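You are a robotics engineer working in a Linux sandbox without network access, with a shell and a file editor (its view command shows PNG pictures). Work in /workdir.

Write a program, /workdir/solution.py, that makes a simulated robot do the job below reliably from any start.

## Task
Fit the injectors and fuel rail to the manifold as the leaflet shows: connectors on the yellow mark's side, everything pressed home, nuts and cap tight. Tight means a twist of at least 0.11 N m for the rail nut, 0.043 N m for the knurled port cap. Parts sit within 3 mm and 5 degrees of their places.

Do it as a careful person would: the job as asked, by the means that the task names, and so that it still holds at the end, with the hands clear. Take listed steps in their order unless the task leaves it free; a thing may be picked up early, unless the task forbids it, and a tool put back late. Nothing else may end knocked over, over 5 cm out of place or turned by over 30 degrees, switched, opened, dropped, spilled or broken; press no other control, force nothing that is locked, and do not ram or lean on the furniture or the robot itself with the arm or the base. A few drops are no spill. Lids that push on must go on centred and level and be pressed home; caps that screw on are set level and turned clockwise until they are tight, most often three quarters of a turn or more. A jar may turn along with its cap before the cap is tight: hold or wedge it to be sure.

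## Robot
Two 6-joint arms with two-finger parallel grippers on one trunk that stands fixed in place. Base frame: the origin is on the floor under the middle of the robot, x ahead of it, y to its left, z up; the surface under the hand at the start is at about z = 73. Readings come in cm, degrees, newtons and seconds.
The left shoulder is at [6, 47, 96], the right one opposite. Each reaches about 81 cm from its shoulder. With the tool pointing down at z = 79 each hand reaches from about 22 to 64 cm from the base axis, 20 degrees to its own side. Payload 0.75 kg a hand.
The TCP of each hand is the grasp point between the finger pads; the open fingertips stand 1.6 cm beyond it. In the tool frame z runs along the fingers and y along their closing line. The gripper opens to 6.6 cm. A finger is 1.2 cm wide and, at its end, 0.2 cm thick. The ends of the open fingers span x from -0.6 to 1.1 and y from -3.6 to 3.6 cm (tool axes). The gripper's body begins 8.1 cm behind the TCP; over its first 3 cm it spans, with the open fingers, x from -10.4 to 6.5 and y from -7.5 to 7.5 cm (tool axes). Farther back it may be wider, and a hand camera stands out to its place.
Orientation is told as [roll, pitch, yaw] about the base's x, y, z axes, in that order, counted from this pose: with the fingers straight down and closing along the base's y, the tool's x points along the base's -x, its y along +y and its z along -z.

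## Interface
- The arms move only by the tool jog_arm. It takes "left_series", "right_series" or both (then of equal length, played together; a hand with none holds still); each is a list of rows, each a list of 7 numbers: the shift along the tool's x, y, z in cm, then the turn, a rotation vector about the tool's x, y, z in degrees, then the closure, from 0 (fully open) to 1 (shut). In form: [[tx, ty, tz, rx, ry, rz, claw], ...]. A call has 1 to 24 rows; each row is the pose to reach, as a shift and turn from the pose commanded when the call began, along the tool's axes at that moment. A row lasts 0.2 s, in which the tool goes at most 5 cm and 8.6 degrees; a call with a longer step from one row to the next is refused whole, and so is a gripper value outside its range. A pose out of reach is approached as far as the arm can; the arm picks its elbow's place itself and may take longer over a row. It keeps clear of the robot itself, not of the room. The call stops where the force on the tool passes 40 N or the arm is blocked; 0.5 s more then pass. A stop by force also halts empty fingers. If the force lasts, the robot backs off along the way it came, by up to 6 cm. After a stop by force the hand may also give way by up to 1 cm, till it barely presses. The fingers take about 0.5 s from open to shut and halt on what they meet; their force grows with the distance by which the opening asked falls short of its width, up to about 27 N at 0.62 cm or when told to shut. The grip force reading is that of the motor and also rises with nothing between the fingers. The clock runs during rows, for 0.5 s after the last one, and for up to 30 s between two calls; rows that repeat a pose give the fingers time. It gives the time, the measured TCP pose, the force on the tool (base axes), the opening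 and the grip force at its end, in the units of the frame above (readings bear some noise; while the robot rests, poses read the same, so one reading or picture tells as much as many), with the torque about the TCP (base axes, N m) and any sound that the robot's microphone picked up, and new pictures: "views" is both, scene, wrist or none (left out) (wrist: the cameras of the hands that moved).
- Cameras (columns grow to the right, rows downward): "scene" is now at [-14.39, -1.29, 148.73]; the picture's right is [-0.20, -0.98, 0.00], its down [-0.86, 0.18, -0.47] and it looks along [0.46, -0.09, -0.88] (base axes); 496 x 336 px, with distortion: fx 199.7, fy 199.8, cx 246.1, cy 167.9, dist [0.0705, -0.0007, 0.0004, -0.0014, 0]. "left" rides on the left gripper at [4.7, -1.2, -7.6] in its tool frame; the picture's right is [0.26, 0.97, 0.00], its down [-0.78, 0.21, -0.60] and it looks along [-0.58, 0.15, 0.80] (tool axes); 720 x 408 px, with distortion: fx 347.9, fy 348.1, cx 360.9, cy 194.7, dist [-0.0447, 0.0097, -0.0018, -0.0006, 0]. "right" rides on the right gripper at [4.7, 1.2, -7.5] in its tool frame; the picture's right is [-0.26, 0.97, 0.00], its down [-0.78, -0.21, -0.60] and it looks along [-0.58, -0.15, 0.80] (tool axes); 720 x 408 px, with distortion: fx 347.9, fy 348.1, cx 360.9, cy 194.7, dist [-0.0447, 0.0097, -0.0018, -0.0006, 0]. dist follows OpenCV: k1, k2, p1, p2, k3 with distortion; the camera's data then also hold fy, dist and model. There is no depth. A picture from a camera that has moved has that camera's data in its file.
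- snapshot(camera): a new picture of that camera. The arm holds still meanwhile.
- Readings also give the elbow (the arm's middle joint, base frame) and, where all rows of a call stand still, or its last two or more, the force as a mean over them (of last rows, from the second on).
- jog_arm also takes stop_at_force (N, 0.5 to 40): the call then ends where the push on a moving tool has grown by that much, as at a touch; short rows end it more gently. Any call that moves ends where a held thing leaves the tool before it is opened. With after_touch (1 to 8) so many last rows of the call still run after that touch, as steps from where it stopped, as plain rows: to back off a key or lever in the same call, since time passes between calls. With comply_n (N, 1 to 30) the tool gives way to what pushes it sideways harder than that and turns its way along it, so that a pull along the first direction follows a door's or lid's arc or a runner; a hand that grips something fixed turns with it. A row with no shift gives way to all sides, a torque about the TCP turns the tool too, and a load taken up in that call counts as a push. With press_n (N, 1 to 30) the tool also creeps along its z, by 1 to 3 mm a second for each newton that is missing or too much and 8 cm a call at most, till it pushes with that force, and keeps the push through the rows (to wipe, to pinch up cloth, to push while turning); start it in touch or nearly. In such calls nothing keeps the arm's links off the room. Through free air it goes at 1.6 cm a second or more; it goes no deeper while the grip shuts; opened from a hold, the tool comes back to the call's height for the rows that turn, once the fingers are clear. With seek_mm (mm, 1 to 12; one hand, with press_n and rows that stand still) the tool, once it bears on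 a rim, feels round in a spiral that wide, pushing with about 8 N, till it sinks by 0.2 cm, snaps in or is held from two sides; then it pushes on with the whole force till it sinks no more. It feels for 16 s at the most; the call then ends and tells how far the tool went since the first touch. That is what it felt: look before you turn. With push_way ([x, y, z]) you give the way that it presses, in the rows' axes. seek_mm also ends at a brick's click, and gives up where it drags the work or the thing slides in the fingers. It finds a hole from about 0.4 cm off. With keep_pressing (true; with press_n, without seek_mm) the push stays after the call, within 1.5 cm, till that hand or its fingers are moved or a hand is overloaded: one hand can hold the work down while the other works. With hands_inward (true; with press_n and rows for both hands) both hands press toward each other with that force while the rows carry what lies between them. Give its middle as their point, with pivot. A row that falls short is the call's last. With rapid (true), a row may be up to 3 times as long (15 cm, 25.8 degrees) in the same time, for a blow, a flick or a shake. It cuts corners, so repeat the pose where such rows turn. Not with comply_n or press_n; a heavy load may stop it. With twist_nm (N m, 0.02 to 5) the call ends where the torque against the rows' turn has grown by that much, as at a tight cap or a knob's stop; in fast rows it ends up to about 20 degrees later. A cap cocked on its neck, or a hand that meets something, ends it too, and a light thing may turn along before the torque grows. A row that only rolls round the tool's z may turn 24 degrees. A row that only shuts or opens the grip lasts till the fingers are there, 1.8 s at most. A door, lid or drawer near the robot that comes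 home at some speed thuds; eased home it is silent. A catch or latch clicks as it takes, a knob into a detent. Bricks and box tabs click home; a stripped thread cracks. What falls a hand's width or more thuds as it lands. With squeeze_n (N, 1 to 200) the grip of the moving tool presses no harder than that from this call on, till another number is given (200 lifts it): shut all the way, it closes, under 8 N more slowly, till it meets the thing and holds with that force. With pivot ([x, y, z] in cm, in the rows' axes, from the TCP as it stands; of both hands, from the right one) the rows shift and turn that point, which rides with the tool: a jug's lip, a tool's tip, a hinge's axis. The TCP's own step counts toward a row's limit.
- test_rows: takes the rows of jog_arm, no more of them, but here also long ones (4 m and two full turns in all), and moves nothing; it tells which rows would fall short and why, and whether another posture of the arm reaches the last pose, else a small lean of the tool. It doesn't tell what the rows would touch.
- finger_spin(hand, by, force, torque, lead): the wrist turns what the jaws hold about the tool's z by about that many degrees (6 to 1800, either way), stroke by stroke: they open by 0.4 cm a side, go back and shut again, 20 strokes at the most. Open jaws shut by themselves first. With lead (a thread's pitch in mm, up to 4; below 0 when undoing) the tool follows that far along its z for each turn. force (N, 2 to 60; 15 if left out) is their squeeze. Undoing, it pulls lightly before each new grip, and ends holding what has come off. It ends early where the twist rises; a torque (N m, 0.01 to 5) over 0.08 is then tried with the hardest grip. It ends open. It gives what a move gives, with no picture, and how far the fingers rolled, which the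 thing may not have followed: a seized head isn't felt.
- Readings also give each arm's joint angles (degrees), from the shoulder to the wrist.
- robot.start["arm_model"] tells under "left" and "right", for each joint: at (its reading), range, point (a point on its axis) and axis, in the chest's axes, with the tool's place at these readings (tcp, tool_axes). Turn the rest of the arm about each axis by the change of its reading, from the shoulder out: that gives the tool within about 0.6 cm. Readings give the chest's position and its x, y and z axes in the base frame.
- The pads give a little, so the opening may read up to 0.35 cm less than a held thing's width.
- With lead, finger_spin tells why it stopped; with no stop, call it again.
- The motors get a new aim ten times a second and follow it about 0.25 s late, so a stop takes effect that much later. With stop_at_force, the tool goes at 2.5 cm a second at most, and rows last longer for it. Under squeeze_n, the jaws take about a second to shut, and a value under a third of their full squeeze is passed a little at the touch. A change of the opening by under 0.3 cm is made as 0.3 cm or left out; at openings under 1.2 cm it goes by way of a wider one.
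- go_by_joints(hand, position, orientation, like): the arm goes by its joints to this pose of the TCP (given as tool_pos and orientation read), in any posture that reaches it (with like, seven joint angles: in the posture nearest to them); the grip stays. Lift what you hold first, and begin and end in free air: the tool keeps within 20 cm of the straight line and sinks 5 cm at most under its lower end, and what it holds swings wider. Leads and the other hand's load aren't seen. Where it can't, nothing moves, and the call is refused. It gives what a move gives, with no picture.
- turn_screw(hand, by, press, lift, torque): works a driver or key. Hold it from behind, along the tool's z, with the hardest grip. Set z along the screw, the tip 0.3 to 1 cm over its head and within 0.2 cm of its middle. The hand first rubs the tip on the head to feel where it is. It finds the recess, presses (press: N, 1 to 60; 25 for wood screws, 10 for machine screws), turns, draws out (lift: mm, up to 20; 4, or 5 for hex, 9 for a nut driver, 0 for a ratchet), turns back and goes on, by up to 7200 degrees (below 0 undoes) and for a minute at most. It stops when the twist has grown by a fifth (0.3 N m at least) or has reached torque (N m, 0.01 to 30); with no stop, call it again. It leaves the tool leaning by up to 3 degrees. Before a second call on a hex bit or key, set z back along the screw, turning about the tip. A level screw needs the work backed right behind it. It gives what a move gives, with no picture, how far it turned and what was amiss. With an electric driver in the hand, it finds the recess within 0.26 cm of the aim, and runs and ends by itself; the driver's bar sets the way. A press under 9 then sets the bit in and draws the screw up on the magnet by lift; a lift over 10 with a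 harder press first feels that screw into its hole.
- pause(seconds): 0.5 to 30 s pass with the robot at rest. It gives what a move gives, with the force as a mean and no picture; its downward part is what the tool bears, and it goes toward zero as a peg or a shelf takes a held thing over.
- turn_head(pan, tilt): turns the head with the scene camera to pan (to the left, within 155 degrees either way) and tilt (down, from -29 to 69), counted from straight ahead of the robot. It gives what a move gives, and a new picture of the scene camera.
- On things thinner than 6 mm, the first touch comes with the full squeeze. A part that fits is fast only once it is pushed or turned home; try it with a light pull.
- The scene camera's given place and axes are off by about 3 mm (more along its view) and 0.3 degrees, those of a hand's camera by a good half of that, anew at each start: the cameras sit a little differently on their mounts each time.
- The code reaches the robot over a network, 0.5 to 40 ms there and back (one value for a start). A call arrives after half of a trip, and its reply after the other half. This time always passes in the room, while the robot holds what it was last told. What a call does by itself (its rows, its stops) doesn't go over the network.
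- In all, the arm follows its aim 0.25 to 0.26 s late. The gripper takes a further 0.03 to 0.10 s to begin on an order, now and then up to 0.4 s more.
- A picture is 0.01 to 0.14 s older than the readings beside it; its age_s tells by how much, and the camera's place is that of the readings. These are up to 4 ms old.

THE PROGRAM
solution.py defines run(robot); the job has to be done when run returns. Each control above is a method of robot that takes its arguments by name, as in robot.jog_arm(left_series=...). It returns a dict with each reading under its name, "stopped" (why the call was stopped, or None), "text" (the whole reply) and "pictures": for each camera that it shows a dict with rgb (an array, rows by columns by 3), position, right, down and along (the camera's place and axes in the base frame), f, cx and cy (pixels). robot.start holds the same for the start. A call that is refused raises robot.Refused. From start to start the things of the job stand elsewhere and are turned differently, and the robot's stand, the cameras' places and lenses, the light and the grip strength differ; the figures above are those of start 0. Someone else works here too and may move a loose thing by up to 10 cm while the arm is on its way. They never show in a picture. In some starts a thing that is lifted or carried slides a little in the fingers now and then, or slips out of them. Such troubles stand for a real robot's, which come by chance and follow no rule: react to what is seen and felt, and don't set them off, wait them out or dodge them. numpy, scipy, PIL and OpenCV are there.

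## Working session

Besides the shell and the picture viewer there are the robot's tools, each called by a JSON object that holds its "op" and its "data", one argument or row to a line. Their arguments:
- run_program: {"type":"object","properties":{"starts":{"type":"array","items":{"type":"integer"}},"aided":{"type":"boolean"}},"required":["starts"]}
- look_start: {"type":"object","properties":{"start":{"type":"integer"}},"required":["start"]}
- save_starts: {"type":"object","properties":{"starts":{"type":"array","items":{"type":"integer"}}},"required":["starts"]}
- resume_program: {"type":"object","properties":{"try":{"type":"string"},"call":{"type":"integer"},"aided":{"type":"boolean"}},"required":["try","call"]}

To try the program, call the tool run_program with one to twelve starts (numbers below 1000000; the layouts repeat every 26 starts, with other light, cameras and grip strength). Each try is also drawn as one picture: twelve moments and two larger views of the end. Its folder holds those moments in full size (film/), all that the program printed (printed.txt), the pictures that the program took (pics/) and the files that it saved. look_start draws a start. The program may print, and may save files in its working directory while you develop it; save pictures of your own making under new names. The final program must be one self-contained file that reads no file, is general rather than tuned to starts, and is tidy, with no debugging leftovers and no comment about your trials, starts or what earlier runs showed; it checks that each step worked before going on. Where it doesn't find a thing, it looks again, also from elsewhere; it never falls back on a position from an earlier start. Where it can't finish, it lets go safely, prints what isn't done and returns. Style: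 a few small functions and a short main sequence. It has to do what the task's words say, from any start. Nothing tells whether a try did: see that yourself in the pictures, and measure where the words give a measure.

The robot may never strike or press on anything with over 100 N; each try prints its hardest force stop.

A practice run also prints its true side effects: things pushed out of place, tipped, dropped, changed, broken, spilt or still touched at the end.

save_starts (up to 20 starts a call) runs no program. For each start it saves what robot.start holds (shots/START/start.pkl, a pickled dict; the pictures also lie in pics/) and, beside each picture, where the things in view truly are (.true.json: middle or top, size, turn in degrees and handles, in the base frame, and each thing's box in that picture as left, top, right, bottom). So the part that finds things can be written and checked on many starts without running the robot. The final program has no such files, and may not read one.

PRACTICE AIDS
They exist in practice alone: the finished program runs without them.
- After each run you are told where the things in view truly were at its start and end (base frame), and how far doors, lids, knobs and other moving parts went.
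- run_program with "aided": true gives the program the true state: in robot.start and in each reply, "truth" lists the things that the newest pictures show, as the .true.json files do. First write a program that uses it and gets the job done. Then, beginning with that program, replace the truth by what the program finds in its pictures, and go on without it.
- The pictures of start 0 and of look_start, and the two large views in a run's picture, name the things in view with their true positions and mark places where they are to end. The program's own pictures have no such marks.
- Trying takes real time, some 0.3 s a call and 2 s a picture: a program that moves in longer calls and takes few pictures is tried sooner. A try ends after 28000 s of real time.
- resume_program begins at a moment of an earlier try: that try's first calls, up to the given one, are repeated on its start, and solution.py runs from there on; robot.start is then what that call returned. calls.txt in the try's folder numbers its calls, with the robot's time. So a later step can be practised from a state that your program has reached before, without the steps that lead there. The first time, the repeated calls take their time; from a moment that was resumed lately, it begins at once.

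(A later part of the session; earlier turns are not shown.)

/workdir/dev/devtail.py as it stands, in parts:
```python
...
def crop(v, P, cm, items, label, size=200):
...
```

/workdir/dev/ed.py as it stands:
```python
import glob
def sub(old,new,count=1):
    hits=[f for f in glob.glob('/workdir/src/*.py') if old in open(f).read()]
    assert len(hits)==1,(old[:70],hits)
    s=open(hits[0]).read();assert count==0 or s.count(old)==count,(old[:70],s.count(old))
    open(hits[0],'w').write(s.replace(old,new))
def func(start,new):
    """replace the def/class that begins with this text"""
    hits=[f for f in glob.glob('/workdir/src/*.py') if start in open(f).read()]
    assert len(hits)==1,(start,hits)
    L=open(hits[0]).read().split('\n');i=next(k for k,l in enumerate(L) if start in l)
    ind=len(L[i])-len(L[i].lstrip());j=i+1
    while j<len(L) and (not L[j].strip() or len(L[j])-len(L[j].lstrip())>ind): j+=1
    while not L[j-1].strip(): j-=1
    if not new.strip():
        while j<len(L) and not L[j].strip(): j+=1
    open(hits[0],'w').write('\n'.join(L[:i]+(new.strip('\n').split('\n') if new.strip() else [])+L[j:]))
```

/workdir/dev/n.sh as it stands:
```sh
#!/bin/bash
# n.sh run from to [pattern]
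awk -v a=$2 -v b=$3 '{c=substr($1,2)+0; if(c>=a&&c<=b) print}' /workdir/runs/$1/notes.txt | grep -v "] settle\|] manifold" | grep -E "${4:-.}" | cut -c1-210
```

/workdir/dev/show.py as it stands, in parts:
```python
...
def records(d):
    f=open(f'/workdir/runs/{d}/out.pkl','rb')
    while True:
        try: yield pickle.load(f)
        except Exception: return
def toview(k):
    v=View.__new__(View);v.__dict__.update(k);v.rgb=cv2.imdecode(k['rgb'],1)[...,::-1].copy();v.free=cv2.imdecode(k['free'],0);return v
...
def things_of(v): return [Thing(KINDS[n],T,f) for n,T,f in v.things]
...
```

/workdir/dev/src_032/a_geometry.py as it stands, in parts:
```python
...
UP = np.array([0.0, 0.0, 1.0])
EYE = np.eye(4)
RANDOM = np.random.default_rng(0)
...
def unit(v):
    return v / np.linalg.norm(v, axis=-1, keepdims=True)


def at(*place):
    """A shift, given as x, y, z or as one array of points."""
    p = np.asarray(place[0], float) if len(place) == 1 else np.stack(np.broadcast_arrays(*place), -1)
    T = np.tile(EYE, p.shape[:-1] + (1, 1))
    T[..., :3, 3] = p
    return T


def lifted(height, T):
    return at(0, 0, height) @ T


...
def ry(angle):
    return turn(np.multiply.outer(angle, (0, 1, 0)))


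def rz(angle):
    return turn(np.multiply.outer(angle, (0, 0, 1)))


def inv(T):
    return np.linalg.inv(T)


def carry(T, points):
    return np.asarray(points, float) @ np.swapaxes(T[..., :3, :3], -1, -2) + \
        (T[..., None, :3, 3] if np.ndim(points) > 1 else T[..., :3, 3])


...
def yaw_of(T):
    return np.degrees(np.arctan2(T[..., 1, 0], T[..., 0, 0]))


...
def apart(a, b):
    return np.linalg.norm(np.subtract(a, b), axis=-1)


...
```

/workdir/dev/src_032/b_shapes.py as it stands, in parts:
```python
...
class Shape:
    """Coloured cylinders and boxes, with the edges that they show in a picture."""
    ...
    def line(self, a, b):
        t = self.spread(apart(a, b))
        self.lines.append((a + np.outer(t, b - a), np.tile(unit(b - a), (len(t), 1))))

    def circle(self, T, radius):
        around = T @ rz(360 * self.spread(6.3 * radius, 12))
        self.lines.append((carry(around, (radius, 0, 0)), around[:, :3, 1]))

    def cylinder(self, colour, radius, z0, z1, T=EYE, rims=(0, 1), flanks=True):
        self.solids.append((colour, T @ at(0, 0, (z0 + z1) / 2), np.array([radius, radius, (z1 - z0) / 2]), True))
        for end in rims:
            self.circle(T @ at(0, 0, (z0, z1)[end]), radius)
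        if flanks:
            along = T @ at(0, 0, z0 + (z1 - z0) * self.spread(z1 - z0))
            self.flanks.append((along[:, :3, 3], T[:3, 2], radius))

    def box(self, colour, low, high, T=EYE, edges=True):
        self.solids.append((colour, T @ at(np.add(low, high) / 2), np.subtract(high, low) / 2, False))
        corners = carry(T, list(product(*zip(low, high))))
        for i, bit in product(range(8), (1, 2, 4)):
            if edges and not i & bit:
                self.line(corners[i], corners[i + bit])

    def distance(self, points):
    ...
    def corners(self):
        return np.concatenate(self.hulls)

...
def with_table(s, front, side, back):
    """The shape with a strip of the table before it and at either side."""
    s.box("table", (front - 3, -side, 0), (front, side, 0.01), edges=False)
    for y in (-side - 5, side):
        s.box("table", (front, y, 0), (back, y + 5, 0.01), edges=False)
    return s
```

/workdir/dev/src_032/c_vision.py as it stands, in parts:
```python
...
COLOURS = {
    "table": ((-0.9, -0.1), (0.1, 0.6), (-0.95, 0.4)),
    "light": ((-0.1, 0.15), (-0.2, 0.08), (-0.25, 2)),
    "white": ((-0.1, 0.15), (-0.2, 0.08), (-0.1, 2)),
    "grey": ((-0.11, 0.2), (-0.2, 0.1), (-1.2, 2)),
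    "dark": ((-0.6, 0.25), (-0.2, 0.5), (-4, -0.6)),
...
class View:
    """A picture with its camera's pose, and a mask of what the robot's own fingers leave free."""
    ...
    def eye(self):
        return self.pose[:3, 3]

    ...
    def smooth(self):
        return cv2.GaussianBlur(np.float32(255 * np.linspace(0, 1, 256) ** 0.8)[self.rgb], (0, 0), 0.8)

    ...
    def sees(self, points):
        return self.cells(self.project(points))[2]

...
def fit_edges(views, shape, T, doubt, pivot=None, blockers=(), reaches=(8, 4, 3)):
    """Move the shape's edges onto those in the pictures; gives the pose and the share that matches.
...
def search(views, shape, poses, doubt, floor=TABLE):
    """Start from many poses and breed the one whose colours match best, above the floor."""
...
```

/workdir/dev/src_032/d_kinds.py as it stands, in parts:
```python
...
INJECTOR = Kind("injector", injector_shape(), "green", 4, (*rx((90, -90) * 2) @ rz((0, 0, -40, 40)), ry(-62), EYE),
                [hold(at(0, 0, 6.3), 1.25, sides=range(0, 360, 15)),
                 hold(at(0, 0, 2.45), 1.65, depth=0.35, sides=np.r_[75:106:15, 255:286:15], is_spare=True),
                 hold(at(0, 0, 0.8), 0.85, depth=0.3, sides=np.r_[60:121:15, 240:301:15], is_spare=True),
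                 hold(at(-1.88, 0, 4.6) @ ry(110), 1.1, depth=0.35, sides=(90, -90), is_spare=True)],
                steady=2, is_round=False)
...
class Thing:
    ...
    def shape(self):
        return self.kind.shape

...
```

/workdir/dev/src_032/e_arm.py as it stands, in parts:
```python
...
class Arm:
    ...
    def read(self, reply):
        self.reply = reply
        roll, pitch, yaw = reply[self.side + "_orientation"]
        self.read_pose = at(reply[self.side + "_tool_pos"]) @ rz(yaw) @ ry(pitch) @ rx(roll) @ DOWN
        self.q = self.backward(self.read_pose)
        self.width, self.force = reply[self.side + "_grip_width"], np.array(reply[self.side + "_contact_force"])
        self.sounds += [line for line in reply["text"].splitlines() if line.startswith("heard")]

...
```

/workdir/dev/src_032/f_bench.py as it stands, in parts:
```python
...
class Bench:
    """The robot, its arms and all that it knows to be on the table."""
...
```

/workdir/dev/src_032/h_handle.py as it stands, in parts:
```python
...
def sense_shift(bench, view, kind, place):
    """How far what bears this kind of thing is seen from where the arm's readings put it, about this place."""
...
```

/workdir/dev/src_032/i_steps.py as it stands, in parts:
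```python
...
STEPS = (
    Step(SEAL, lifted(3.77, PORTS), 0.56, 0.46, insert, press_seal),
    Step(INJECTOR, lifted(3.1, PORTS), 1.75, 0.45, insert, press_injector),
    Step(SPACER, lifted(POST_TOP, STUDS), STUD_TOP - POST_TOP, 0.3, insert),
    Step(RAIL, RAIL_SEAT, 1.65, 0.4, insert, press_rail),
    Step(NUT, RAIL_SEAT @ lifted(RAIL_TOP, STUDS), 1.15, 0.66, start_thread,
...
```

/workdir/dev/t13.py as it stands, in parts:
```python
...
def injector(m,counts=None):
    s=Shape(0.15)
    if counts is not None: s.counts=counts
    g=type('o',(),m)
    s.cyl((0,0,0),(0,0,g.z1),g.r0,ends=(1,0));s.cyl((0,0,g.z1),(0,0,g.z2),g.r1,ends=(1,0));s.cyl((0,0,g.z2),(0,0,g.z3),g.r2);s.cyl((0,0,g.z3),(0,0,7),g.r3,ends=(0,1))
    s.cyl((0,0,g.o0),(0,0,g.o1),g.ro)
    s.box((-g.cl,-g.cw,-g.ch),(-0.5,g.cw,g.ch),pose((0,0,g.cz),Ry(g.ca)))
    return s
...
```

```bash
cd /workdir; cat > dev/t80.py <<'EOF'
import re,glob,numpy as np,collections,sys
rows=[]
for f in sorted(glob.glob(f'runs/{sys.argv[1]}_*/notes.txt')):
    cur=None
    for l in open(f):
        w=l.split()
        if len(w)<3: continue
        if w[1]=='plan' and w[2]!='stroke':
            cur=None
            if w[2]==sys.argv[2]: cur=[(w[-1],w[-3],float(w[-5])),f.split('start')[1].split('/')[0]+w[0],w[3][0]+w[4][0]];rows.append(cur)
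        if cur and (w[1]=='SLID' or l.split('] ')[1].startswith('in hand')): sc=w[2 if w[1]=='SLID' else 3][1:]+'S'*(w[1]=='SLID')
        m=re.search(r'   in hand (\d+) .*tilt (\d+)',l)
        if cur and m: cur.append(f'{m[1]}/{m[2]}({sc})')
        if cur and w[1]=='lowered': cur.append('L'+re.findall(r'-?\d+\.\d*',l)[2])
        if cur and w[1]=='TROUBLE': cur.append('TROUBLE');cur=None
for r in sorted(rows,key=lambda r:r[0]): print(*r[0],*r[1:])
EOF
python3 dev/t80.py 032 injector
```

```text
w0.85s0 False 75.0 13[702] lr 91/86(.75) 95/91(.71)
w0.85s0 False 90.0 18[417] lr 102/99(.83) 90/88(.87)
w0.85s0 False 105.0 22[419] rr 91/89(.82) 90/88(.93)
w0.85s0 False 105.0 22[553] lr 92/90(.82) 89/87(.87)
w0.85s0 False 120.0 1[621] lr 90/90(.86) 89/88(.87)
w0.85s0 True 97.5 17[615] lr 93/90(.97) 92/86(.95)
w0.85s0 True 105.0 24[691] lr 93/90(.96) 90/87(.02)
w0.85s3 False 99.0 1[906] rr TROUBLE
w0.85s6 False 58.32 1[427] lr 90/90(.8S) 91/91(.83)
w1.10s0 False 92.56 13[471] lr
w1.10s0 True 80.15 24[484] rr
w1.10s0 True 90.0 13[769] lr
w1.25s0 True 22.5 22[503] ld 7/6(.58) 2/3(.42) 1/2(.44) 2/2(.41) L0.99
w1.25s0 True 30.0 1[1183] rd TROUBLE
w1.25s0 True 37.5 1[464] ld TROUBLE
w1.25s0 True 37.5 1[552] ld 84/90(.51) 1/7(.48) 1/7(.49) 2/14(.47) L1.82 3/15(.52) 1/17(.43) L1.26 TROUBLE
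w1.25s0 True 37.5 1[654] ld 89/90(.7) 1/2(.62) 1/1(.58) 0/1(.57) L0.96
w1.25s0 True 37.5 1[736] ld TROUBLE
w1.25s0 True 37.5 1[746] ld TROUBLE
w1.25s0 True 37.5 13[730] rd 90/90(.56) TROUBLE
w1.25s0 True 37.5 17[416] rd 90/90(.52) 0/1(.72) 0/1(.74) 0/1(.75) L0.74 TROUBLE
w1.25s0 True 37.5 17[646] ld 89/89(.56) 2/2(.62) 1/1(.56) 0/1(.61) L1.03
w1.25s0 True 37.5 18[594] ld 89/90(.69) 1/1(.6) 0/1(.59) 0/1(.61) L1. TROUBLE
w1.25s0 True 37.5 2[478] ld TROUBLE
w1.25s0 True 37.5 2[648] ld 90/90(.73) 1/2(.62) 1/1(.63) 1/2(.55) L0.34
w1.25s0 True 37.5 22[452] rd 89/90(.83) 1/2(.58) 0/1(.62) 1/1(.7) L0.81
w1.25s0 True 37.5 22[584] ld 84/90(.61) 6/7(.41) 0/1(.53) 2/3(.5) L0.96
w1.25s0 True 37.5 24[517] rd 90/90(.64) 1/0(.7) 0/0(.7) 1/1(.75) L0.83
w1.25s0 True 37.5 24[620] rd 89/90(.52) 2/1(.57) 1/1(.63) 0/2(.61) L0.84
w1.25s0 True 45.0 1[756] ld 90/90(.49) 0/1(.54) 0/1(.55) 2/2(.57) L0.79
w1.25s0 True 45.0 13[504] rd 90/90(.55) 1/1(.52) 0/1(.57) 0/3(.6) L0.82
w1.25s0 True 45.0 17[527] ld 89/89(.56) 2/46(.5) 11/0(.14S) 5/2(.44S) L1.05 16/0(.33S) 4/0(.27) L0.92 3/0(.34) 11/0(.36S) L0.67
w1.25s0 True 45.0 18[524] ld 90/90(.56) 1/1(.43S) 1/1(.56) 1/1(.59) L0.31
w1.25s0 True 45.0 2[583] rd 89/90(.68) 1/1(.71) 0/1(.72) 0/1(.72) L0.45
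w1.25s0 True 45.0 22[655] ld 89/90(.8) 2/2(.56) 1/2(.59) 1/1(.59) L0.72
w1.25s0 True 45.0 24[419] ld 90/90(.54) 1/1(.65) 0/1(.6) 1/1(.61) L0.61
w1.25s0 True 45.0 4[653] ld 90/90(.72) 2/2(.63) 1/1(.66) 4/4(.67) L1.75 4/5(.63) 1/1(.62) L0.95
w1.25s0 True 52.5 13[574] rd 72/72(.72) 1/1(.61) 0/0(.63) 1/1(.69) L0.86
w1.25s0 True 52.5 13[798] rd 90/90(.61) 1/1(.57) 1/1(.58) 1/1(.64) L0.94
w1.25s0 True 52.5 17[706] ld 91/90(.55) 2/2(.6) 1/1(.61) 1/0(.63) L0.85 TROUBLE
w1.25s0 True 52.5 18[464] ld 91/90(.81) 1/1(.63) 0/1(.64) 1/1(.69) L0.78
w1.25s0 True 52.5 2[487] ld 90/90(.55) 1/1(.6) 1/0(.58) 1/2(.62) L0.88
w1.25s0 True 52.5 24[725] rd 90/90(.79) 2/1(.76) 1/1(.75) 0/1(.78) L0.87
w1.25s0 True 52.5 4[595] ld 91/90(.63) 2/2(.58) 1/1(.59) 0/1(.58) L0.86
w1.25s0 True 60.0 1[477] ld 89/90(.81) 1/1(.66) 0/0(.7) 3/4(.64) L1.71 3/3(.71) 1/1(.69) L1.12
w1.25s0 True 60.0 13[636] rd 90/90(.75) 2/2(.64) 1/1(.69) 2/2(.61) L1.06
w1.25s0 True 60.0 2[731] ld 90/90(.83) 1/1(.75) 0/1(.69) 0/0(.69) L1.82 1/1(.66) 1/0(.61) L1.01
w1.25s0 True 60.0 4[431] ld 62/61(.45) 1/1(.67) 1/1(.7) 3/3(.68) L1.6 2/2(.69) 1/1(.68) L0.76 TROUBLE
w1.25s0 True 60.0 4[735] ld 90/90(.77) 2/2(.63) 1/0(.66) 2/2(.59) L0.94
w1.25s0 True 67.5 2[450] lr 89/90(.86) 90/91(.85)
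w1.25s0 True 90.0 17[383] rr 89/90(.69) 90/90(.81)
w1.65s0 False 90.0 24[590] lr 91/90(.79) 90/90(.83)
w1.65s0 True 90.0 2[552] lr 89/90(.97) 90/91(.99)
w1.65s0 True 97.5 17[499] lr 89/91(.83) 91/91(.92)
w1.65s19 True 123.88 1[934] rr TROUBLE
```

```bash
cd /workdir; grep -n "TROUBLE" runs/032_start17/notes.txt | head -3; grep -h -B14 "DONE injector.*yaw -8[24]" runs/032_start22/notes.txt | grep -v "settle\|manifold" | cut -c1-150;  grep -B70 -m1 "TROUBLE" runs/032_start17/notes.txt | grep -v "settle\|manifold\|in hand 0" | cut -c1-150
```

```text
181:[484] TROUBLE the injector does not turn to the yellow mark's side
326:[830] TROUBLE no loose injector was found
338:[906] TROUBLE no loose injector was found
[525] in hand 0.44 [-0.   -0.    0.02] [-0.25 -0.35 -0.16]
[525]    in hand 1 | true [40.6, 6.9] z [78.4, 85.5] tilt 2 yaw -83 mine-true [0.4 0.2 0.2]
[533] in hand 0.41 [0.   0.   0.05] [ 0.77 -1.62 -0.52]
[533]    in hand 2 | true [40.5, 6.8] z [76.8, 83.9] tilt 2 yaw -84 mine-true [0.5 0.2 0.2]
[533] lowered [ 0.03 -0.08  0.99] [ 0.4 -2.1  3.5]
[536] to turn 0.97 error 0.65 0.61 | true [40.5, 6.8] z [76.3, 83.4] tilt 1 yaw -84 mine-true [0.5 0.3 0.2]
[538] to turn 1.03 error 0.1 0.62 | true [40.5, 6.8] z [76.3, 83.4] tilt 1 yaw -84 mine-true [0.5 0.3 0.2]
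[542]    ! jog_arm heard: snap
[542] push 4.5 [ 4.  9. 15. 18.] [0.1  0.14 0.16 0.29] [-0.06  0.12] [ 1.8 -3.1 23. ]
[547] DONE injector | true [40.5, 6.9] z [76.1, 83.1] tilt 0 yaw -84 mine-true [0.5 0.2 0. ]
--
[613] in hand 0.5 [ 0.01  0.01 -0.02] [-0.21 -2.44  0.13]
[613]    in hand 2 | true [42.1, -8.2] z [76.9, 84.0] tilt 3 yaw 152 mine-true [0.5 0.1 0. ]
[613] lowered [ 0.11 -0.06  0.96] [ 1.5 -4.2  3.4]
[616] plan stroke right 0.11 0.0 8
[631] to turn 5.41 error 8.92 0.58 | true [40.5, -9.1] z [76.2, 83.3] tilt 2 yaw -89 mine-true [ 0.4  0.1 -0.1]
[634] to turn 1.89 error 2.97 0.59 | true [40.5, -9.2] z [76.2, 83.3] tilt 2 yaw -84 mine-true [ 0.4  0.1 -0.1]
[637] to turn 0.91 error 1.19 0.58 | true [40.5, -9.2] z [76.2, 83.3] tilt 2 yaw -82 mine-true [ 0.4  0.1 -0.1]
[643]    ! jog_arm heard: snap
[643] push 2.0 [-2.  0.  6. 13. 16. 15.] [0.01 0.05 0.05 0.11 0.12 0.21] [-0.06  0.05] [ 5.8  5.7 17.4]
[648] DONE injector | true [40.5, -9.1] z [76.1, 83.1] tilt 0 yaw -82 mine-true [0.4 0.2 0. ]
[352]    in hand 2 | true [36.5, -12.0] z [77.2, 78.4] tilt 3 yaw -41 mine-true [-0.4 -0.1  0.1]
[352] lowered [-0.02  0.04  0.65] [-1.7  2.1  6.3]
[372] push 6.0 [ 2.  9. 14. 18. 23. 25. 27.] [0.24 0.54 0.58 0.59 0.62 0.63 0.66] [0.33 0.29] [  5.9 -11.6  32.6]
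[373] pressed -0.04 tilt 40.39
[376] DONE seal | true [36.5, -12.0] z [76.8, 78.0] tilt 2 yaw -41 mine-true [-0.3 -0.2 -0.1]
[376] CHECKPOINT before injector cpu 97
[383] inspect injector [0.37] [32.15  0.24 73.82] 90.04 | true [32.5, -3.1] z [72.8, 75.5] tilt 90 yaw 162 mine-true [-1.   0.  -0.4]
[383] plan injector right relay cost 0.01 3.8 pitch 90.0 top True hold w1.25s0
[388] hover 0.55 0.51 [ 0.16  0.21 -0.07] [ 0.36 -0.13 -0.27]
[391] hover 0.49 0.52 [0.01 0.02 0.02] [-0.15 -0.1   0.06]
[395] shut 1.22 33.4 [-0.01  0.07  0.03] [0.09 0.05 0.01]
[398]    in hand 89 | true [32.4, -2.6] z [76.0, 78.7] tilt 90 yaw 168 mine-true [-0.7  0.2 -0.2]
[403]    in hand 90 | true [38.8, -44.3] z [75.4, 77.8] tilt 90 yaw 0 mine-true [-0.3 -0.3 -0.1]
[416] inspect injector [0.36] [ 39.76 -48.13  73.95] 89.93 | true [38.9, -44.4] z [73.0, 74.7] tilt 90 yaw -19 mine-true [-0.2 -0.2  0.1]
[416] plan injector right direct cost 0.13 0.35 pitch 37.5 top True hold w1.25s0
[419] hover 0.63 0.43 [ 0.04 -0.04  0.01] [ 0.7  -1.26 -0.46]
[422] hover 0.62 0.42 [-0.01  0.06  0.03] [ 0.04 -0.52 -0.1 ]
[425] shut 1.22 32.9 [0.08 0.13 0.07] [-0.09  0.05  0.28]
[428]    in hand 90 | true [39.0, -44.4] z [76.1, 77.9] tilt 90 yaw -21 mine-true [-0.2 -0.2  0.2]
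[443] lowered [-0.07 -0.03  0.74] [0.5 1.1 4.1]
[446] to turn -4.48 error -7.85 0.66 | true [35.5, 4.0] z [76.2, 83.3] tilt 1 yaw -89 mine-true [-0.5 -0.3  0.1]
[449] to turn -1.35 error -2.27 0.64 | true [35.5, 4.0] z [76.3, 83.3] tilt 1 yaw -93 mine-true [-0.5 -0.2  0.2]
[452] to turn -1.4 error -2.1 0.64 | true [35.5, 4.1] z [76.3, 83.4] tilt 1 yaw -94 mine-true [-0.5 -0.3  0.2]
[455] to turn -2.87 error -4.76 0.66 | true [35.5, 4.1] z [76.3, 83.4] tilt 1 yaw -96 mine-true [-0.5 -0.2  0.1]
[458] to turn -3.56 error -5.89 0.67 | true [35.5, 4.2] z [76.4, 83.4] tilt 1 yaw -99 mine-true [-0.5 -0.3  0.1]
[461] to turn 2.04 error 3.07 0.65 | true [35.5, 4.2] z [76.3, 83.4] tilt 1 yaw -103 mine-true [-0.5 -0.2  0.1]
[464] to turn -0.59 error -0.89 0.63 | true [35.5, 4.2] z [76.3, 83.4] tilt 1 yaw -101 mine-true [-0.5 -0.3  0.2]
[466] to turn 3.26 error 6.42 0.63 | true [35.5, 4.2] z [76.3, 83.4] tilt 1 yaw -101 mine-true [-0.5 -0.3  0.2]
[469] to turn 4.77 error 7.83 0.68 | true [35.5, 4.1] z [76.2, 83.3] tilt 1 yaw -97 mine-true [-0.6 -0.2  0.2]
[472] to turn -3.14 error -4.94 0.69 | true [35.5, 4.1] z [76.2, 83.3] tilt 1 yaw -92 mine-true [-0.5 -0.4  0.1]
[475] to turn -1.68 error -2.35 0.68 | true [35.5, 4.1] z [76.3, 83.3] tilt 0 yaw -96 mine-true [-0.5 -0.2  0.1]
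[478] to turn -1.35 error -2.99 0.67 | true [35.5, 4.1] z [76.2, 83.3] tilt 0 yaw -98 mine-true [-0.5 -0.2  0.1]
[481] to turn 5.57 error 9.39 0.65 | true [35.5, 4.2] z [76.3, 83.3] tilt 1 yaw -99 mine-true [-0.5 -0.3  0.1]
[484] to turn -2.48 error -4.14 0.68 | true [35.5, 4.1] z [76.3, 83.3] tilt 1 yaw -93 mine-true [-0.5 -0.4  0.2]
[484] TROUBLE the injector does not turn to the yellow mark's side
```

```bash
cd /workdir; dev/n.sh 032_start17 484 615 | grep -v "CHECKP" | cut -c1-150; python3 dev/show.py 032_start17 446 461 491 494 539-560; cp v/o.jpg v/a.jpg;  python3 dev/show.py 032_start22 536 631 637 494 497 697 700; python3 -c "
import cv2,numpy as np
a,b=cv2.imread('v/a.jpg'),cv2.imread('v/o.jpg');w=max(a.shape[1],b.shape[1])
cv2.imwrite('v/o.jpg',np.vstack([np.pad(x,((0,0),(0,w-x.shape[1]),(0,0))) for x in (a,b)]))"
```

```text
[484] to turn -2.48 error -4.14 0.68 | true [35.5, 4.1] z [76.3, 83.3] tilt 1 yaw -93 mine-true [-0.5 -0.4  0.2]
[484] TROUBLE the injector does not turn to the yellow mark's side
[492] check seat injector False 0.19 0.57 [-0.05  0.06  0.25] [-0.05  0.25 -0.68] | true [35.5, 4.1] z [76.2, 83.2] tilt 0 yaw -93 mine-true [-0.5 -0.
[499] inspect injector [0.38] [31.57 34.11 73.85] 89.97 | true [28.5, 33.7] z [73.0, 74.7] tilt 90 yaw 62 mine-true [-0.4  0.2 -0. ]
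[499] plan injector left relay cost 0.0 4.92 pitch 97.5 top True hold w1.65s0
[502] hover 0.58 0.87 [-0.   -0.02 -0.15] [0.31 0.48 0.64]
[505] hover 0.56 0.81 [ 0.01 -0.01 -0.03] [-0.14  0.06 -0.12]
[508] shut 1.57 33.1 [-0.13 -0.01  0.03] [ 0.3  -0.36 -0.23]
[511] in hand 0.83 [ 0.03  0.04 -0.02] [-0.15  0.63 -0.56]
[511]    in hand 89 | true [28.8, 33.6] z [76.3, 78.1] tilt 91 yaw 104 mine-true [-0.4  0.1 -0.1]
[514] in hand 0.92 [-0.01 -0.   -0.03] [-0.23 -0.66 -0.3 ]
[514]    in hand 91 | true [34.0, 41.4] z [76.1, 78.1] tilt 91 yaw -160 mine-true [-0.7  0.1 -0.2]
[527] inspect injector [0.4] [32.55 45.05 73.92] 90.2 | true [34.0, 41.5] z [73.0, 74.7] tilt 90 yaw 157 mine-true [-0.7  0.1  0. ]
[527] plan injector left direct cost 0.3 1.65 pitch 45.0 top True hold w1.25s0
[530] hover 0.58 0.59 [-0.01 -0.12 -0.16] [-0.35 -0.81 -0.48]
[533] hover 0.58 0.55 [ 0.01 -0.1   0.02] [-0.24 -0.61 -0.17]
[536] shut 1.22 33.2 [ 0.08 -0.03  0.04] [-0.01 -0.08 -0.11]
[539] in hand 0.56 [-0.02  0.01 -0.09] [ 1.3   0.16 -2.03]
[539]    in hand 89 | true [34.0, 41.4] z [76.2, 78.0] tilt 89 yaw 141 mine-true [-0.6 -0.1 -0.1]
[539] travel room -0.46 -0.66
[543] in hand 0.5 [0.   0.02 0.06] [-0.82  0.42  0.04]
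[543]    in hand 2 | true [37.6, 6.5] z [81.4, 88.0] tilt 46 yaw -153 mine-true [-2.2 -1.4 -0.9]
[551] SLID 0.14 [ 0.28 -0.06  0.18] [-1.81 11.22 -5.23]
[551]    in hand 11 | true [35.5, 4.1] z [76.2, 83.2] tilt 0 yaw -93 mine-true [0.  0.5 2.9]
[557] UNSETTLED [0.85 0.85 0.8  0.79 0.78]
[560] SLID 0.44 [ 0.5  -0.01 -0.31] [-0.6   5.08 -0.06]
[560]    in hand 5 | true [35.6, 4.1] z [76.2, 83.3] tilt 2 yaw -95 mine-true [0.3 0.9 0.8]
[560] lowered [0.5  0.34 1.05] [-1.   0.1  9.3]
[563] SLID 0.33 [ 0.33 -0.02 -0.64] [ 2.36 10.81 -1.6 ]
[563]    in hand 16 | true [35.5, 4.1] z [76.2, 83.2] tilt 0 yaw -96 mine-true [0.8 1.1 1.1]
[572] in hand 0.27 [0.07 0.03 0.03] [ 3.21 -1.29  0.45]
[572]    in hand 4 | true [35.5, 4.1] z [76.2, 83.2] tilt 0 yaw -96 mine-true [-0.2  0.1  0.8]
[572] lowered [-0.15 -0.53  0.92] [ 1.7 -4.   6. ]
[575] in hand 0.34 [ 0.01 -0.   -0.01] [-0.01  0.02 -0.55]
[575]    in hand 3 | true [35.5, 4.1] z [76.2, 83.2] tilt 0 yaw -96 mine-true [-0.3  0.2  2. ]
[584] SLID 0.36 [-0.33  0.01 -0.49] [ -2.33 -10.64  -3.9 ]
[584]    in hand 11 | true [35.5, 4.1] z [76.2, 83.2] tilt 0 yaw -96 mine-true [-0.2  0.6  0.5]
[584] lowered [-0.44  0.02  0.67] [ 0.6 -4.9  5.4]
[586] plan stroke left 0.02 0.0 5
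[596] to turn -1.03 error -1.84 0.32 | true [36.0, 3.1] z [76.2, 83.3] tilt 1 yaw -32 mine-true [-0.9  0.8 -0.1]
[599] to turn -0.2 error -0.28 0.33 | true [36.0, 3.2] z [76.3, 83.4] tilt 1 yaw -33 mine-true [-1.   0.8 -0.1]
[604]    ! jog_arm heard: snap
[604] push 2.0 [ 0.  2.  7. 12. 14.] [0.08 0.06 0.07 0.08 0.17] [-0.04  0.1 ] [-0.8  1.9 16.2]
[609] DONE injector | true [35.9, 3.2] z [76.1, 83.1] tilt 0 yaw -34 mine-true [-0.8  0.6  0. ]
[615] inspect injector [0.46] [53.54 25.94 73.77] 90.4 | true [57.4, 27.2] z [73.0, 74.7] tilt 90 yaw -103 mine-true [-0.4  0.1 -0.2]
[615] plan injector left relay cost 0.01 4.86 pitch 97.5 top True hold w0.85s0
```

View /workdir/v/o.jpg

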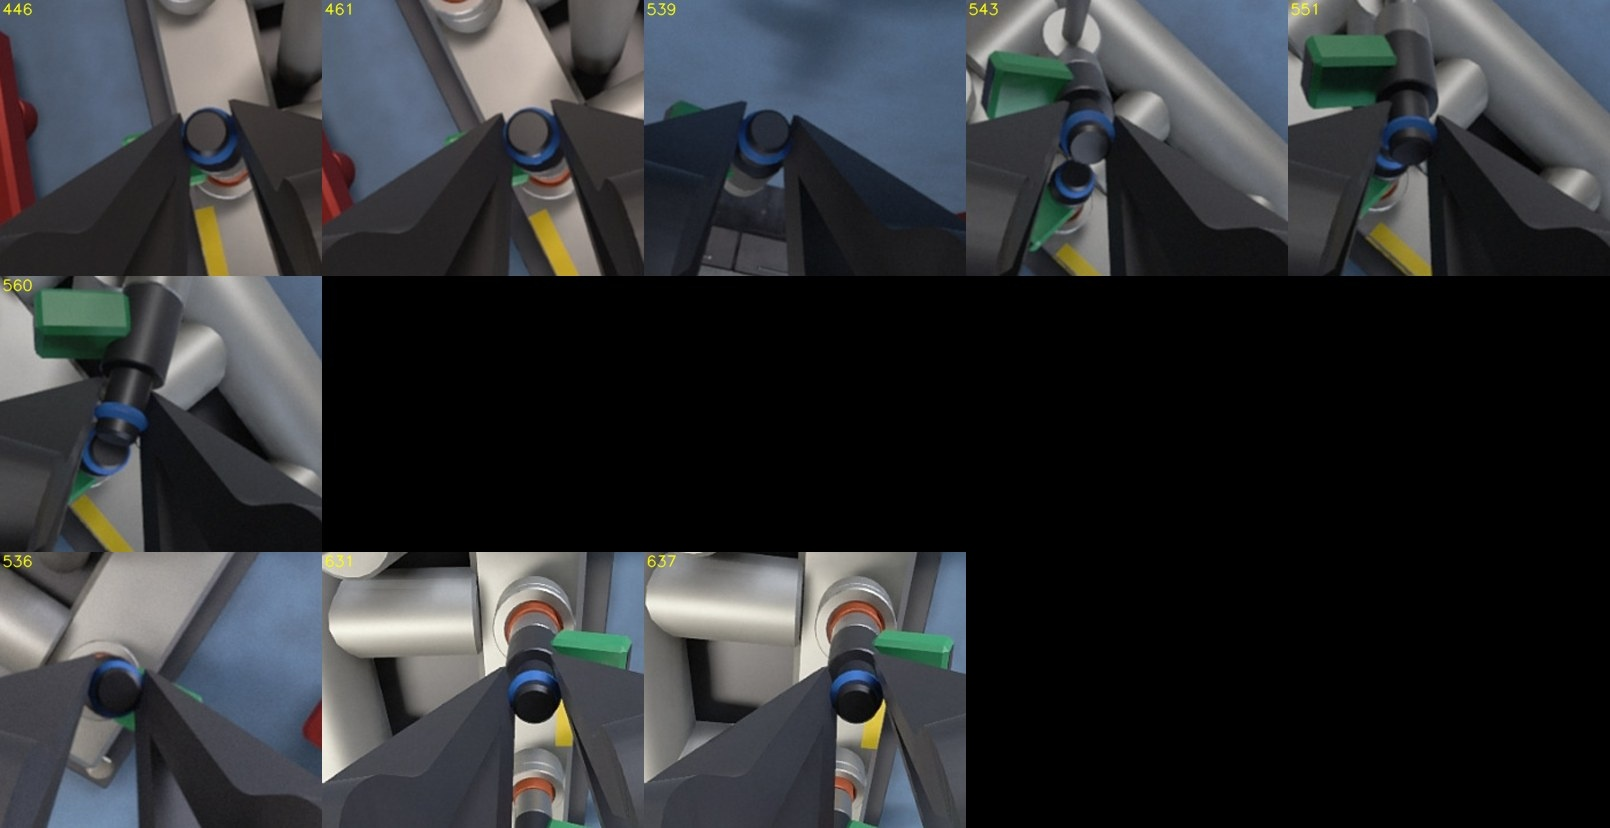

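```bash
cd /workdir; cat > dev/t81.py <<'EOF'
import re,glob,sys
for f in sorted(glob.glob(f'runs/{sys.argv[1]}_*/notes.txt')):
    o=[];new=True
    for l in open(f):
        m=re.search(r'to turn (\S+) error (\S+).*yaw (\S+)',l)
        if m:
            dead=float(m[1])-0.6*float(m[2])
            if new and abs(dead)<10: o.append(f'{-90-dead-float(m[3]):.0f}');new=False
        m=re.search(r'DONE injector.*yaw (\S+)',l)
        if m: o[-1]+=f'>{-90-float(m[1]):.0f}';new=True
    print(f.split('/')[1],*o)
EOF
python3 dev/t81.py 032
cat > dev/mkseat.py <<'EOF'
exec(open('/workdir/dev/show.py').read().split("if __name")[0])
out=[]
for run in sorted(glob.glob('runs/032_*')):
    run=run[5:]
    for t,k in records(run):
        if t!='view' or k['held'] or k['call']<170: continue
        M=[T for n,T,f in k['things'] if n=='manifold'][0]
        for seat in M@STEPS[1].seats:
            tr=[x for x in k['truth'] if 'injector' in x['name'] and apart(x['centre'],carry(seat,(0,0,3.5)))<2.6 and x['tilt']<5]
            top=carry(seat,(0,0,6.3))
            if tr and apart(top,k['pose'][:3,3])<17 and k['width']>2:
                out.append(dict(k,run=run,seat=seat,yaw=tr[0]['yaw']+90,z=tr[0]['foot_top_z'][0]-76.1))
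pickle.dump(out,open('dev/seat.pkl','wb'));print(len(out))
EOF
python3 dev/mkseat.py
cat > dev/t82.py <<'EOF'
exec(open('/workdir/dev/show.py').read().split("if __name")[0])
D=pickle.load(open('dev/seat.pkl','rb'))
ims=[]
for k in D[::len(D)//10][:10]:
    v=toview(k);T=lifted(v.z,v.seat)@rz(v.yaw)
    T,m=fit_edges([v],INJECTOR.shape,T,(0.5,0.5,0.3,0.15,0.15,0.05),reaches=(8,4,3))
    ims.append(crop(v,carry(T,(-1,0,4.5)),2.6,320,[(INJECTOR.shape,T)]))
cv2.imwrite('v/o.jpg',np.vstack([np.hstack(ims[:5]),np.hstack(ims[5:])])[...,::-1],[1,90])
EOF
python3 dev/t82.py
```

```text
032_start1 4>1 1>2 -2>0
032_start13 -5>-2 -2>-2 2>-1 -5>-2
032_start15
032_start17 -1>-56 -2>0 -0>0
032_start18 -1>-1 -1>1 -3>-2
032_start2 -0>-1 -3>-3 2>-2 -1>-2
032_start22 -2>-3 -7>-6 -1>-8 -1>-1
032_start24 -2>-1 1>2 -2>0 -0>0
032_start4 -26>-3 -3>-1 -3>3 2>0
032_start5
032_start8
032_start9
888
```

View /workdir/v/o.jpg

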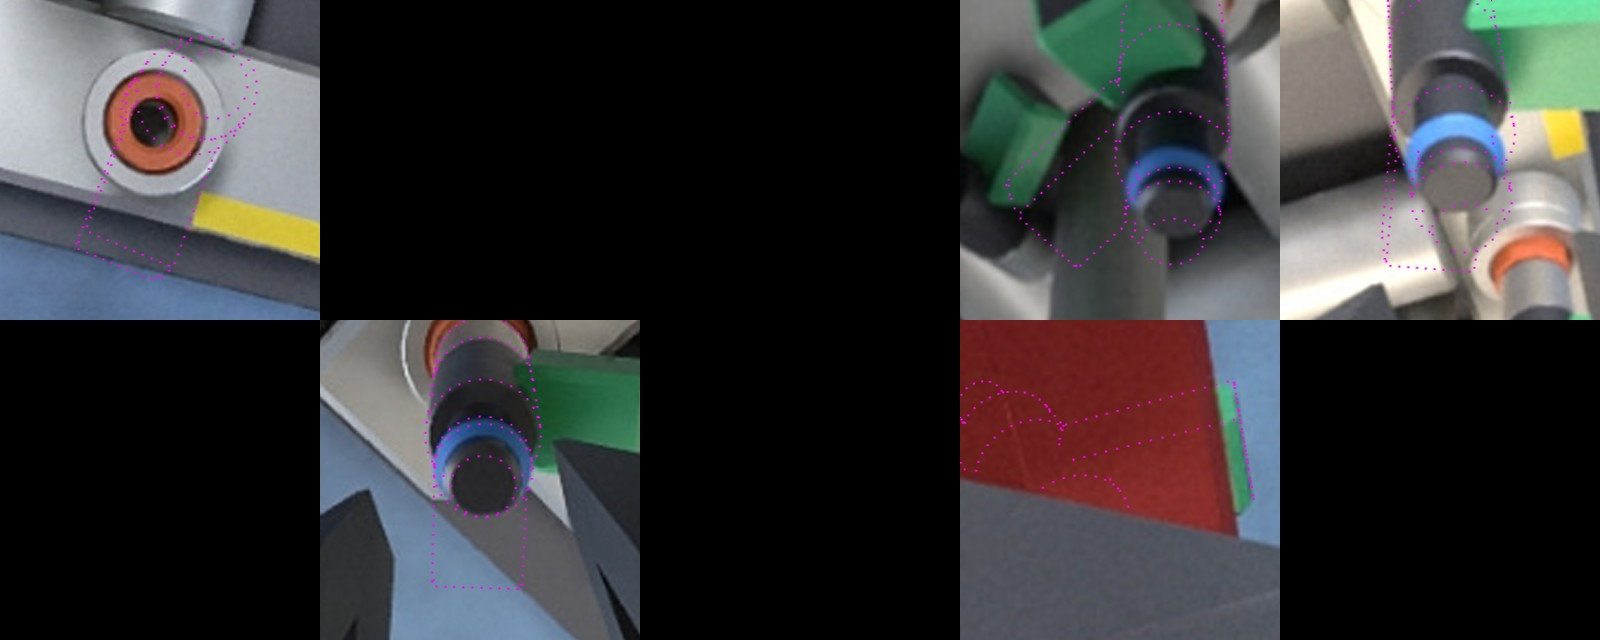

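```bash
cd /workdir; sed -i "s/if 'injector' in x\['name'\]/if x['name'].endswith('injector')/; s/and k\['width'\]>2:/and k['width']>2 and not any(n=='rail' and f for n,T,f in k['things']) and toview(k).sees(carry(seat@rz(tr[0]['yaw']+90),[(-2,0,4.8),(0,0,7)])).all():/" dev/mkseat.py; python3 dev/mkseat.py; python3 dev/t82.py
```

```text
125
```

View /workdir/v/o.jpg

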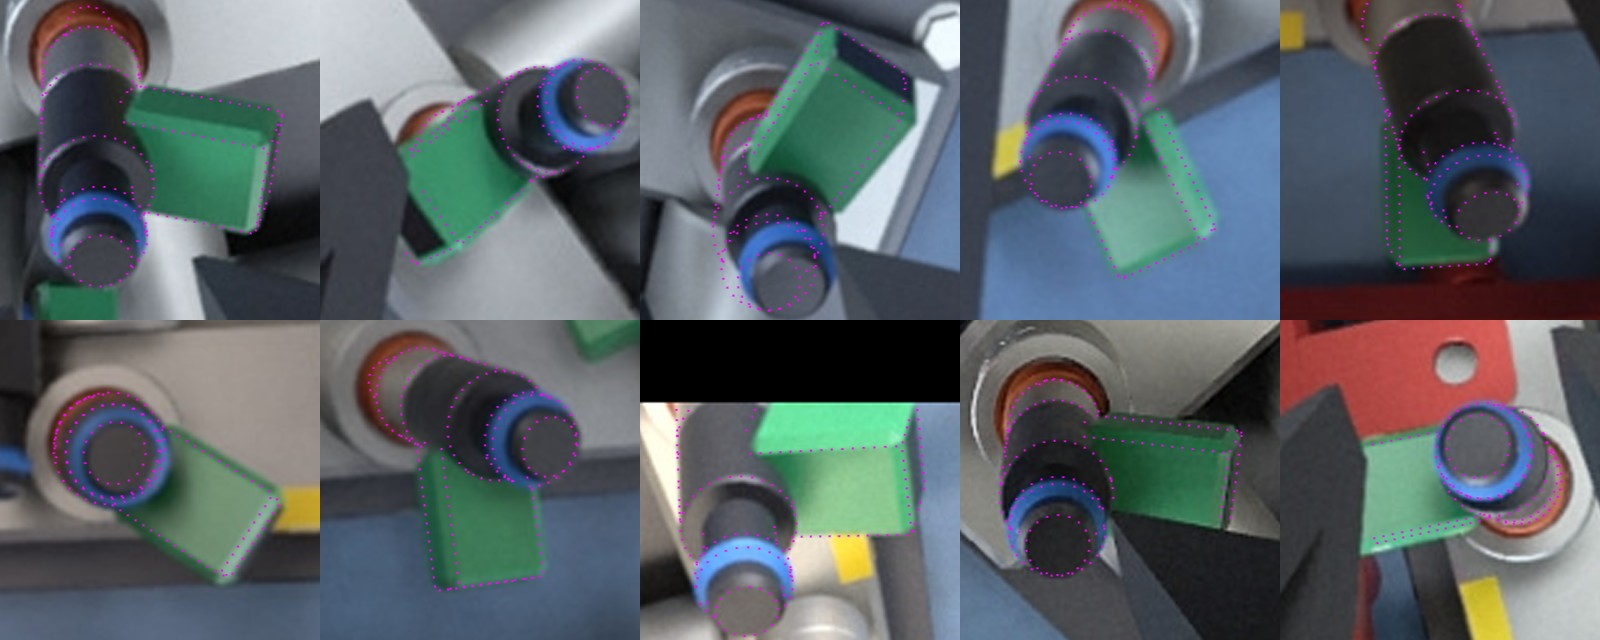

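```bash
cd /workdir; python3 - <<'EOF'
exec(open('dev/ed.py').read())
sub('''    def box(self, colour, low, high, T=EYE, edges=True):''','''    def box(self, colour, low, high, T=EYE, edges=(0, 1, 2)):
        """A box that shows its edges along the given axes."""''')
sub('''        for i, bit in product(range(8), (1, 2, 4)):
            if edges and not i & bit:
                self.line(corners[i], corners[i + bit])
''','''        for i, bit in product(range(8), (4 >> axis for axis in edges)):
            if not i & bit:
                self.line(corners[i], corners[i + bit])

    def chamfered_box(self, colour, low, high, T, chamfer):
        for inset in chamfer * (1 - np.eye(3)):
            self.box(colour, low + inset, high - inset, T, np.flatnonzero(inset))
''')
sub("edges=False)","edges=())",0)
EOF
cat > dev/t83.py <<'EOF'
exec(open('/workdir/dev/show.py').read().split("if __name")[0])
cv2.setNumThreads(1)
D=[toview(k) for k in pickle.load(open('dev/seat.pkl','rb'))][int(sys.argv[1])::4]
View.smooth=cached_property(View.smooth.fget.__wrapped__);View.smooth.__set_name__(View,'smooth')
P=dict(L=2.8,W=0.76,H=0.58,c=0.13,z=3.92,a=20,rb=0.84,zb=5.25,ro=0.66,o0=6.24,o1=6.52,rt=0.42,zt=7.0,rs=0.52,zg=3.1)
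def shape(L,W,H,c,z,a,rb,zb,ro,o0,o1,rt,zt,rs,zg):
    s = Shape(0.15)
    s.cylinder("grey", 0.43, 0, 1.75, rims=(0,))
    s.cylinder("grey", rb-0.01, 1.75, zg, rims=(0,))
    s.cylinder("glossy", rb, zg, zb)
    s.cylinder("glossy", rs, zb, zt-0.15, rims=())
    s.cylinder("glossy", rt, zt-0.15, zt, rims=(1,), flanks=False)
    s.cylinder("blue", ro, o0, o1)
    s.chamfered_box("green", (-L, -W, -H), (-0.42, W, H), at(0, 0, z) @ ry(a), c)
    return s
def refit():
    s=shape(**P)
    for v in D: v.T=fit_edges([v],s,getattr(v,'T',lifted(v.z,v.seat)@rz(v.yaw)),(0.5,0.5,0.3,0.15,0.15,0.05),reaches=(8,4,3))[0]
def val(P):
    s=shape(**P);return np.mean([fit_edges([v],s,v.T,(0.3,0.05),reaches=(3,))[1] for v in D])
for it in range(2):
    refit();print(val(P))
    for k in P:
        if k=='zt': continue
        st=2 if k=='a' else 0.025
        xs=P[k]+st*np.arange(-2,3);ys=np.array([val(dict(P,**{k:x})) for x in xs])
        w=np.exp((ys-ys.max())/0.002);P[k]=round(float(w@xs/w.sum()),3)
    print(P,val(P))
EOF
python3 dev/t83.py 0 & python3 dev/t83.py 2; wait
```

```text
0.5445717437671727
{'L': 2.806, 'W': 0.81, 'H': 0.56, 'c': 0.131, 'z': 3.895, 'a': 20.0, 'rb': 0.832, 'zb': 5.266, 'ro': 0.681, 'o0': 6.286, 'o1': 6.475, 'rt': 0.452, 'zt': 7.0, 'rs': 0.52, 'zg': 3.121} 0.6180333180866726
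0.6255994506182665
{'L': 2.804, 'W': 0.839, 'H': 0.54, 'c': 0.154, 'z': 3.919, 'a': 19.996, 'rb': 0.828, 'zb': 5.286, 'ro': 0.681, 'o0': 6.328, 'o1': 6.43, 'rt': 0.45, 'zt': 7.0, 'rs': 0.523, 'zg': 3.137} 0.6573455831037818
0.5496611056800319
{'L': 2.8, 'W': 0.81, 'H': 0.559, 'c': 0.136, 'z': 3.906, 'a': 19.981, 'rb': 0.822, 'zb': 5.26, 'ro': 0.68, 'o0': 6.286, 'o1': 6.477, 'rt': 0.445, 'zt': 7.0, 'rs': 0.52, 'zg': 3.114} 0.6166330528961044
0.6282489021919921
{'L': 2.805, 'W': 0.835, 'H': 0.538, 'c': 0.149, 'z': 3.915, 'a': 19.981, 'rb': 0.828, 'zb': 5.273, 'ro': 0.68, 'o0': 6.327, 'o1': 6.438, 'rt': 0.447, 'zt': 7.0, 'rs': 0.519, 'zg': 3.126} 0.6649795798027482
```

```bash
cd /workdir; sed -i "s/^P=dict(.*/P=dict(L=2.8,W=0.85,H=0.54,c=0.155,z=3.92,a=20,rb=0.83,zb=5.28,ro=0.68,o0=6.33,o1=6.43,rt=0.45,zt=7.0,rs=0.52,zg=3.13,zj=6.53)/; s/,rs,zg):/,rs,zg,zj):/; s/    s.cylinder(\"blue\", ro, o0, o1)/    s.cylinder(\"blue\", ro, o0, o1);s.cylinder(\"blue\", rs+0.01, o0+o1-zj, zj, flanks=False)/" dev/t83.py; python3 dev/t83.py 0 & python3 dev/t83.py 2; wait
```

```text
0.6635276154563452
{'L': 2.813, 'W': 0.852, 'H': 0.54, 'c': 0.162, 'z': 3.906, 'a': 19.995, 'rb': 0.825, 'zb': 5.299, 'ro': 0.69, 'o0': 6.36, 'o1': 6.395, 'rt': 0.454, 'zt': 7.0, 'rs': 0.512, 'zg': 3.139, 'zj': 6.554} 0.676285885825443
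0.6821806903196594
{'L': 2.818, 'W': 0.856, 'H': 0.542, 'c': 0.162, 'z': 3.9, 'a': 19.994, 'rb': 0.827, 'zb': 5.307, 'ro': 0.69, 'o0': 6.367, 'o1': 6.376, 'rt': 0.454, 'zt': 7.0, 'rs': 0.515, 'zg': 3.144, 'zj': 6.567} 0.6838694369054203
0.6724568668026522
{'L': 2.817, 'W': 0.85, 'H': 0.529, 'c': 0.156, 'z': 3.902, 'a': 20.0, 'rb': 0.828, 'zb': 5.288, 'ro': 0.686, 'o0': 6.349, 'o1': 6.392, 'rt': 0.454, 'zt': 7.0, 'rs': 0.515, 'zg': 3.137, 'zj': 6.547} 0.681387156969233
0.6810224820596468
{'L': 2.817, 'W': 0.851, 'H': 0.531, 'c': 0.157, 'z': 3.894, 'a': 20.0, 'rb': 0.829, 'zb': 5.293, 'ro': 0.686, 'o0': 6.358, 'o1': 6.373, 'rt': 0.455, 'zt': 7.0, 'rs': 0.517, 'zg': 3.148, 'zj': 6.56} 0.6829330779319764
```

```bash
cd /workdir; python3 - <<'EOF'
exec(open('dev/ed.py').read())
func("def injector_shape",'''
def injector_shape():
    s = Shape(0.15)
    s.cylinder("grey", 0.43, 0, 1.75, rims=(0,))
    s.cylinder("grey", 0.82, 1.75, 3.14, rims=(0,))
    s.cylinder("glossy", 0.83, 3.14, 5.3)
    s.cylinder("glossy", 0.516, 5.3, 6.9, rims=())
    s.cylinder("glossy", 0.455, 6.9, 7.0, rims=(1,), flanks=False)
    s.cylinder("blue", 0.53, 6.18, 6.56, flanks=False)
    s.cylinder("blue", 0.66, 6.26, 6.48, rims=(), flanks=False)
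    s.circle(at(0, 0, 6.37), 0.688)
    s.chamfered_box("green", (-2.82, -0.85, -0.535), (-0.42, 0.85, 0.535), at(0, 0, 3.9) @ ry(20), 0.16)
    return s
''')
EOF
cat > dev/t84.py <<'EOF'
exec(open('/workdir/dev/show.py').read().split("if __name")[0])
cv2.setNumThreads(1)
def note(*a):pass
E=[]
for k in pickle.load(open('dev/seat.pkl','rb')):
    v=toview(k);b=Bench.__new__(Bench);b.things=things_of(v)
    home=sense_shift(b,v,INJECTOR,v.seat[:3,3])@v.seat
    g=v.yaw+RANDOM.uniform(-10,10)
    T,m=max((fit_edges([v],INJECTOR.shape,lifted(0.1,home)@rz(g+a),(0.7,0.7,4,0.05,0.05,0.1),carry(home,1.5*UP)) for a in(-8,0,8)),key=score_of)
    p,_,c=INJECTOR.shape.skin;p=p[c==list(COLOURS).index('green')]
    vis=v.sees(carry(T,p)).mean();ang=np.degrees(np.arccos(unit(v.eye-carry(T,5*UP))[2]))
    E.append((vis,ang,apart(v.eye,carry(T,5*UP)),m,(yaw_of(inv(home)@T)-v.yaw+180)%360-180))
E=np.array(E);print(np.abs(E[:,4]).mean(),E[:,4].mean());print(E[np.argsort(-np.abs(E[:,4]))[:20]])
for lo,hi in((0,15),(15,30),(30,45),(45,90)): s=(E[:,1]>lo)&(E[:,1]<=hi)&(E[:,0]>0.9);print(lo,s.sum(),E[s,4].std(),E[s,3].min())
EOF
python3 dev/t84.py
```

```text
0.42750705617930773 0.08311672046268177
[[ 1.   20.9  13.1   0.4  -4.58]
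 [ 1.   39.67 15.96  0.67  1.45]
 [ 1.   51.87 17.46  0.63 -1.35]
 [ 0.9  20.61 14.16  0.73  1.04]
 [ 1.   37.07 17.46  0.7  -1.03]
 [ 1.    4.85 16.73  0.73 -0.97]
 [ 0.68  9.49 14.21  0.71  0.95]
 [ 0.82 20.54 14.39  0.73  0.91]
 [ 1.    9.99 16.86  0.62  0.89]
 [ 1.   24.09 16.88  0.7   0.86]
 [ 1.   37.74 12.55  0.67  0.85]
 [ 1.   32.42 13.77  0.67  0.85]
 [ 0.72 42.97 14.99  0.67 -0.84]
 [ 1.   34.43 15.17  0.7  -0.81]
 [ 0.6  34.04 12.78  0.77 -0.81]
 [ 1.   20.73 13.23  0.73  0.79]
 [ 1.   25.08 16.86  0.66  0.79]
 [ 0.75 16.85 13.68  0.72  0.78]
 [ 1.   19.8  13.49  0.73  0.77]
 [ 0.94 50.98 17.01  0.67 -0.76]]
0 19 0.4584165521684129 0.6018524475954711
15 59 0.7357606116649424 0.3992553346969591
30 25 0.5383953950316819 0.6058891214088046
45 6 0.6266696810275589 0.6016626055668582
```

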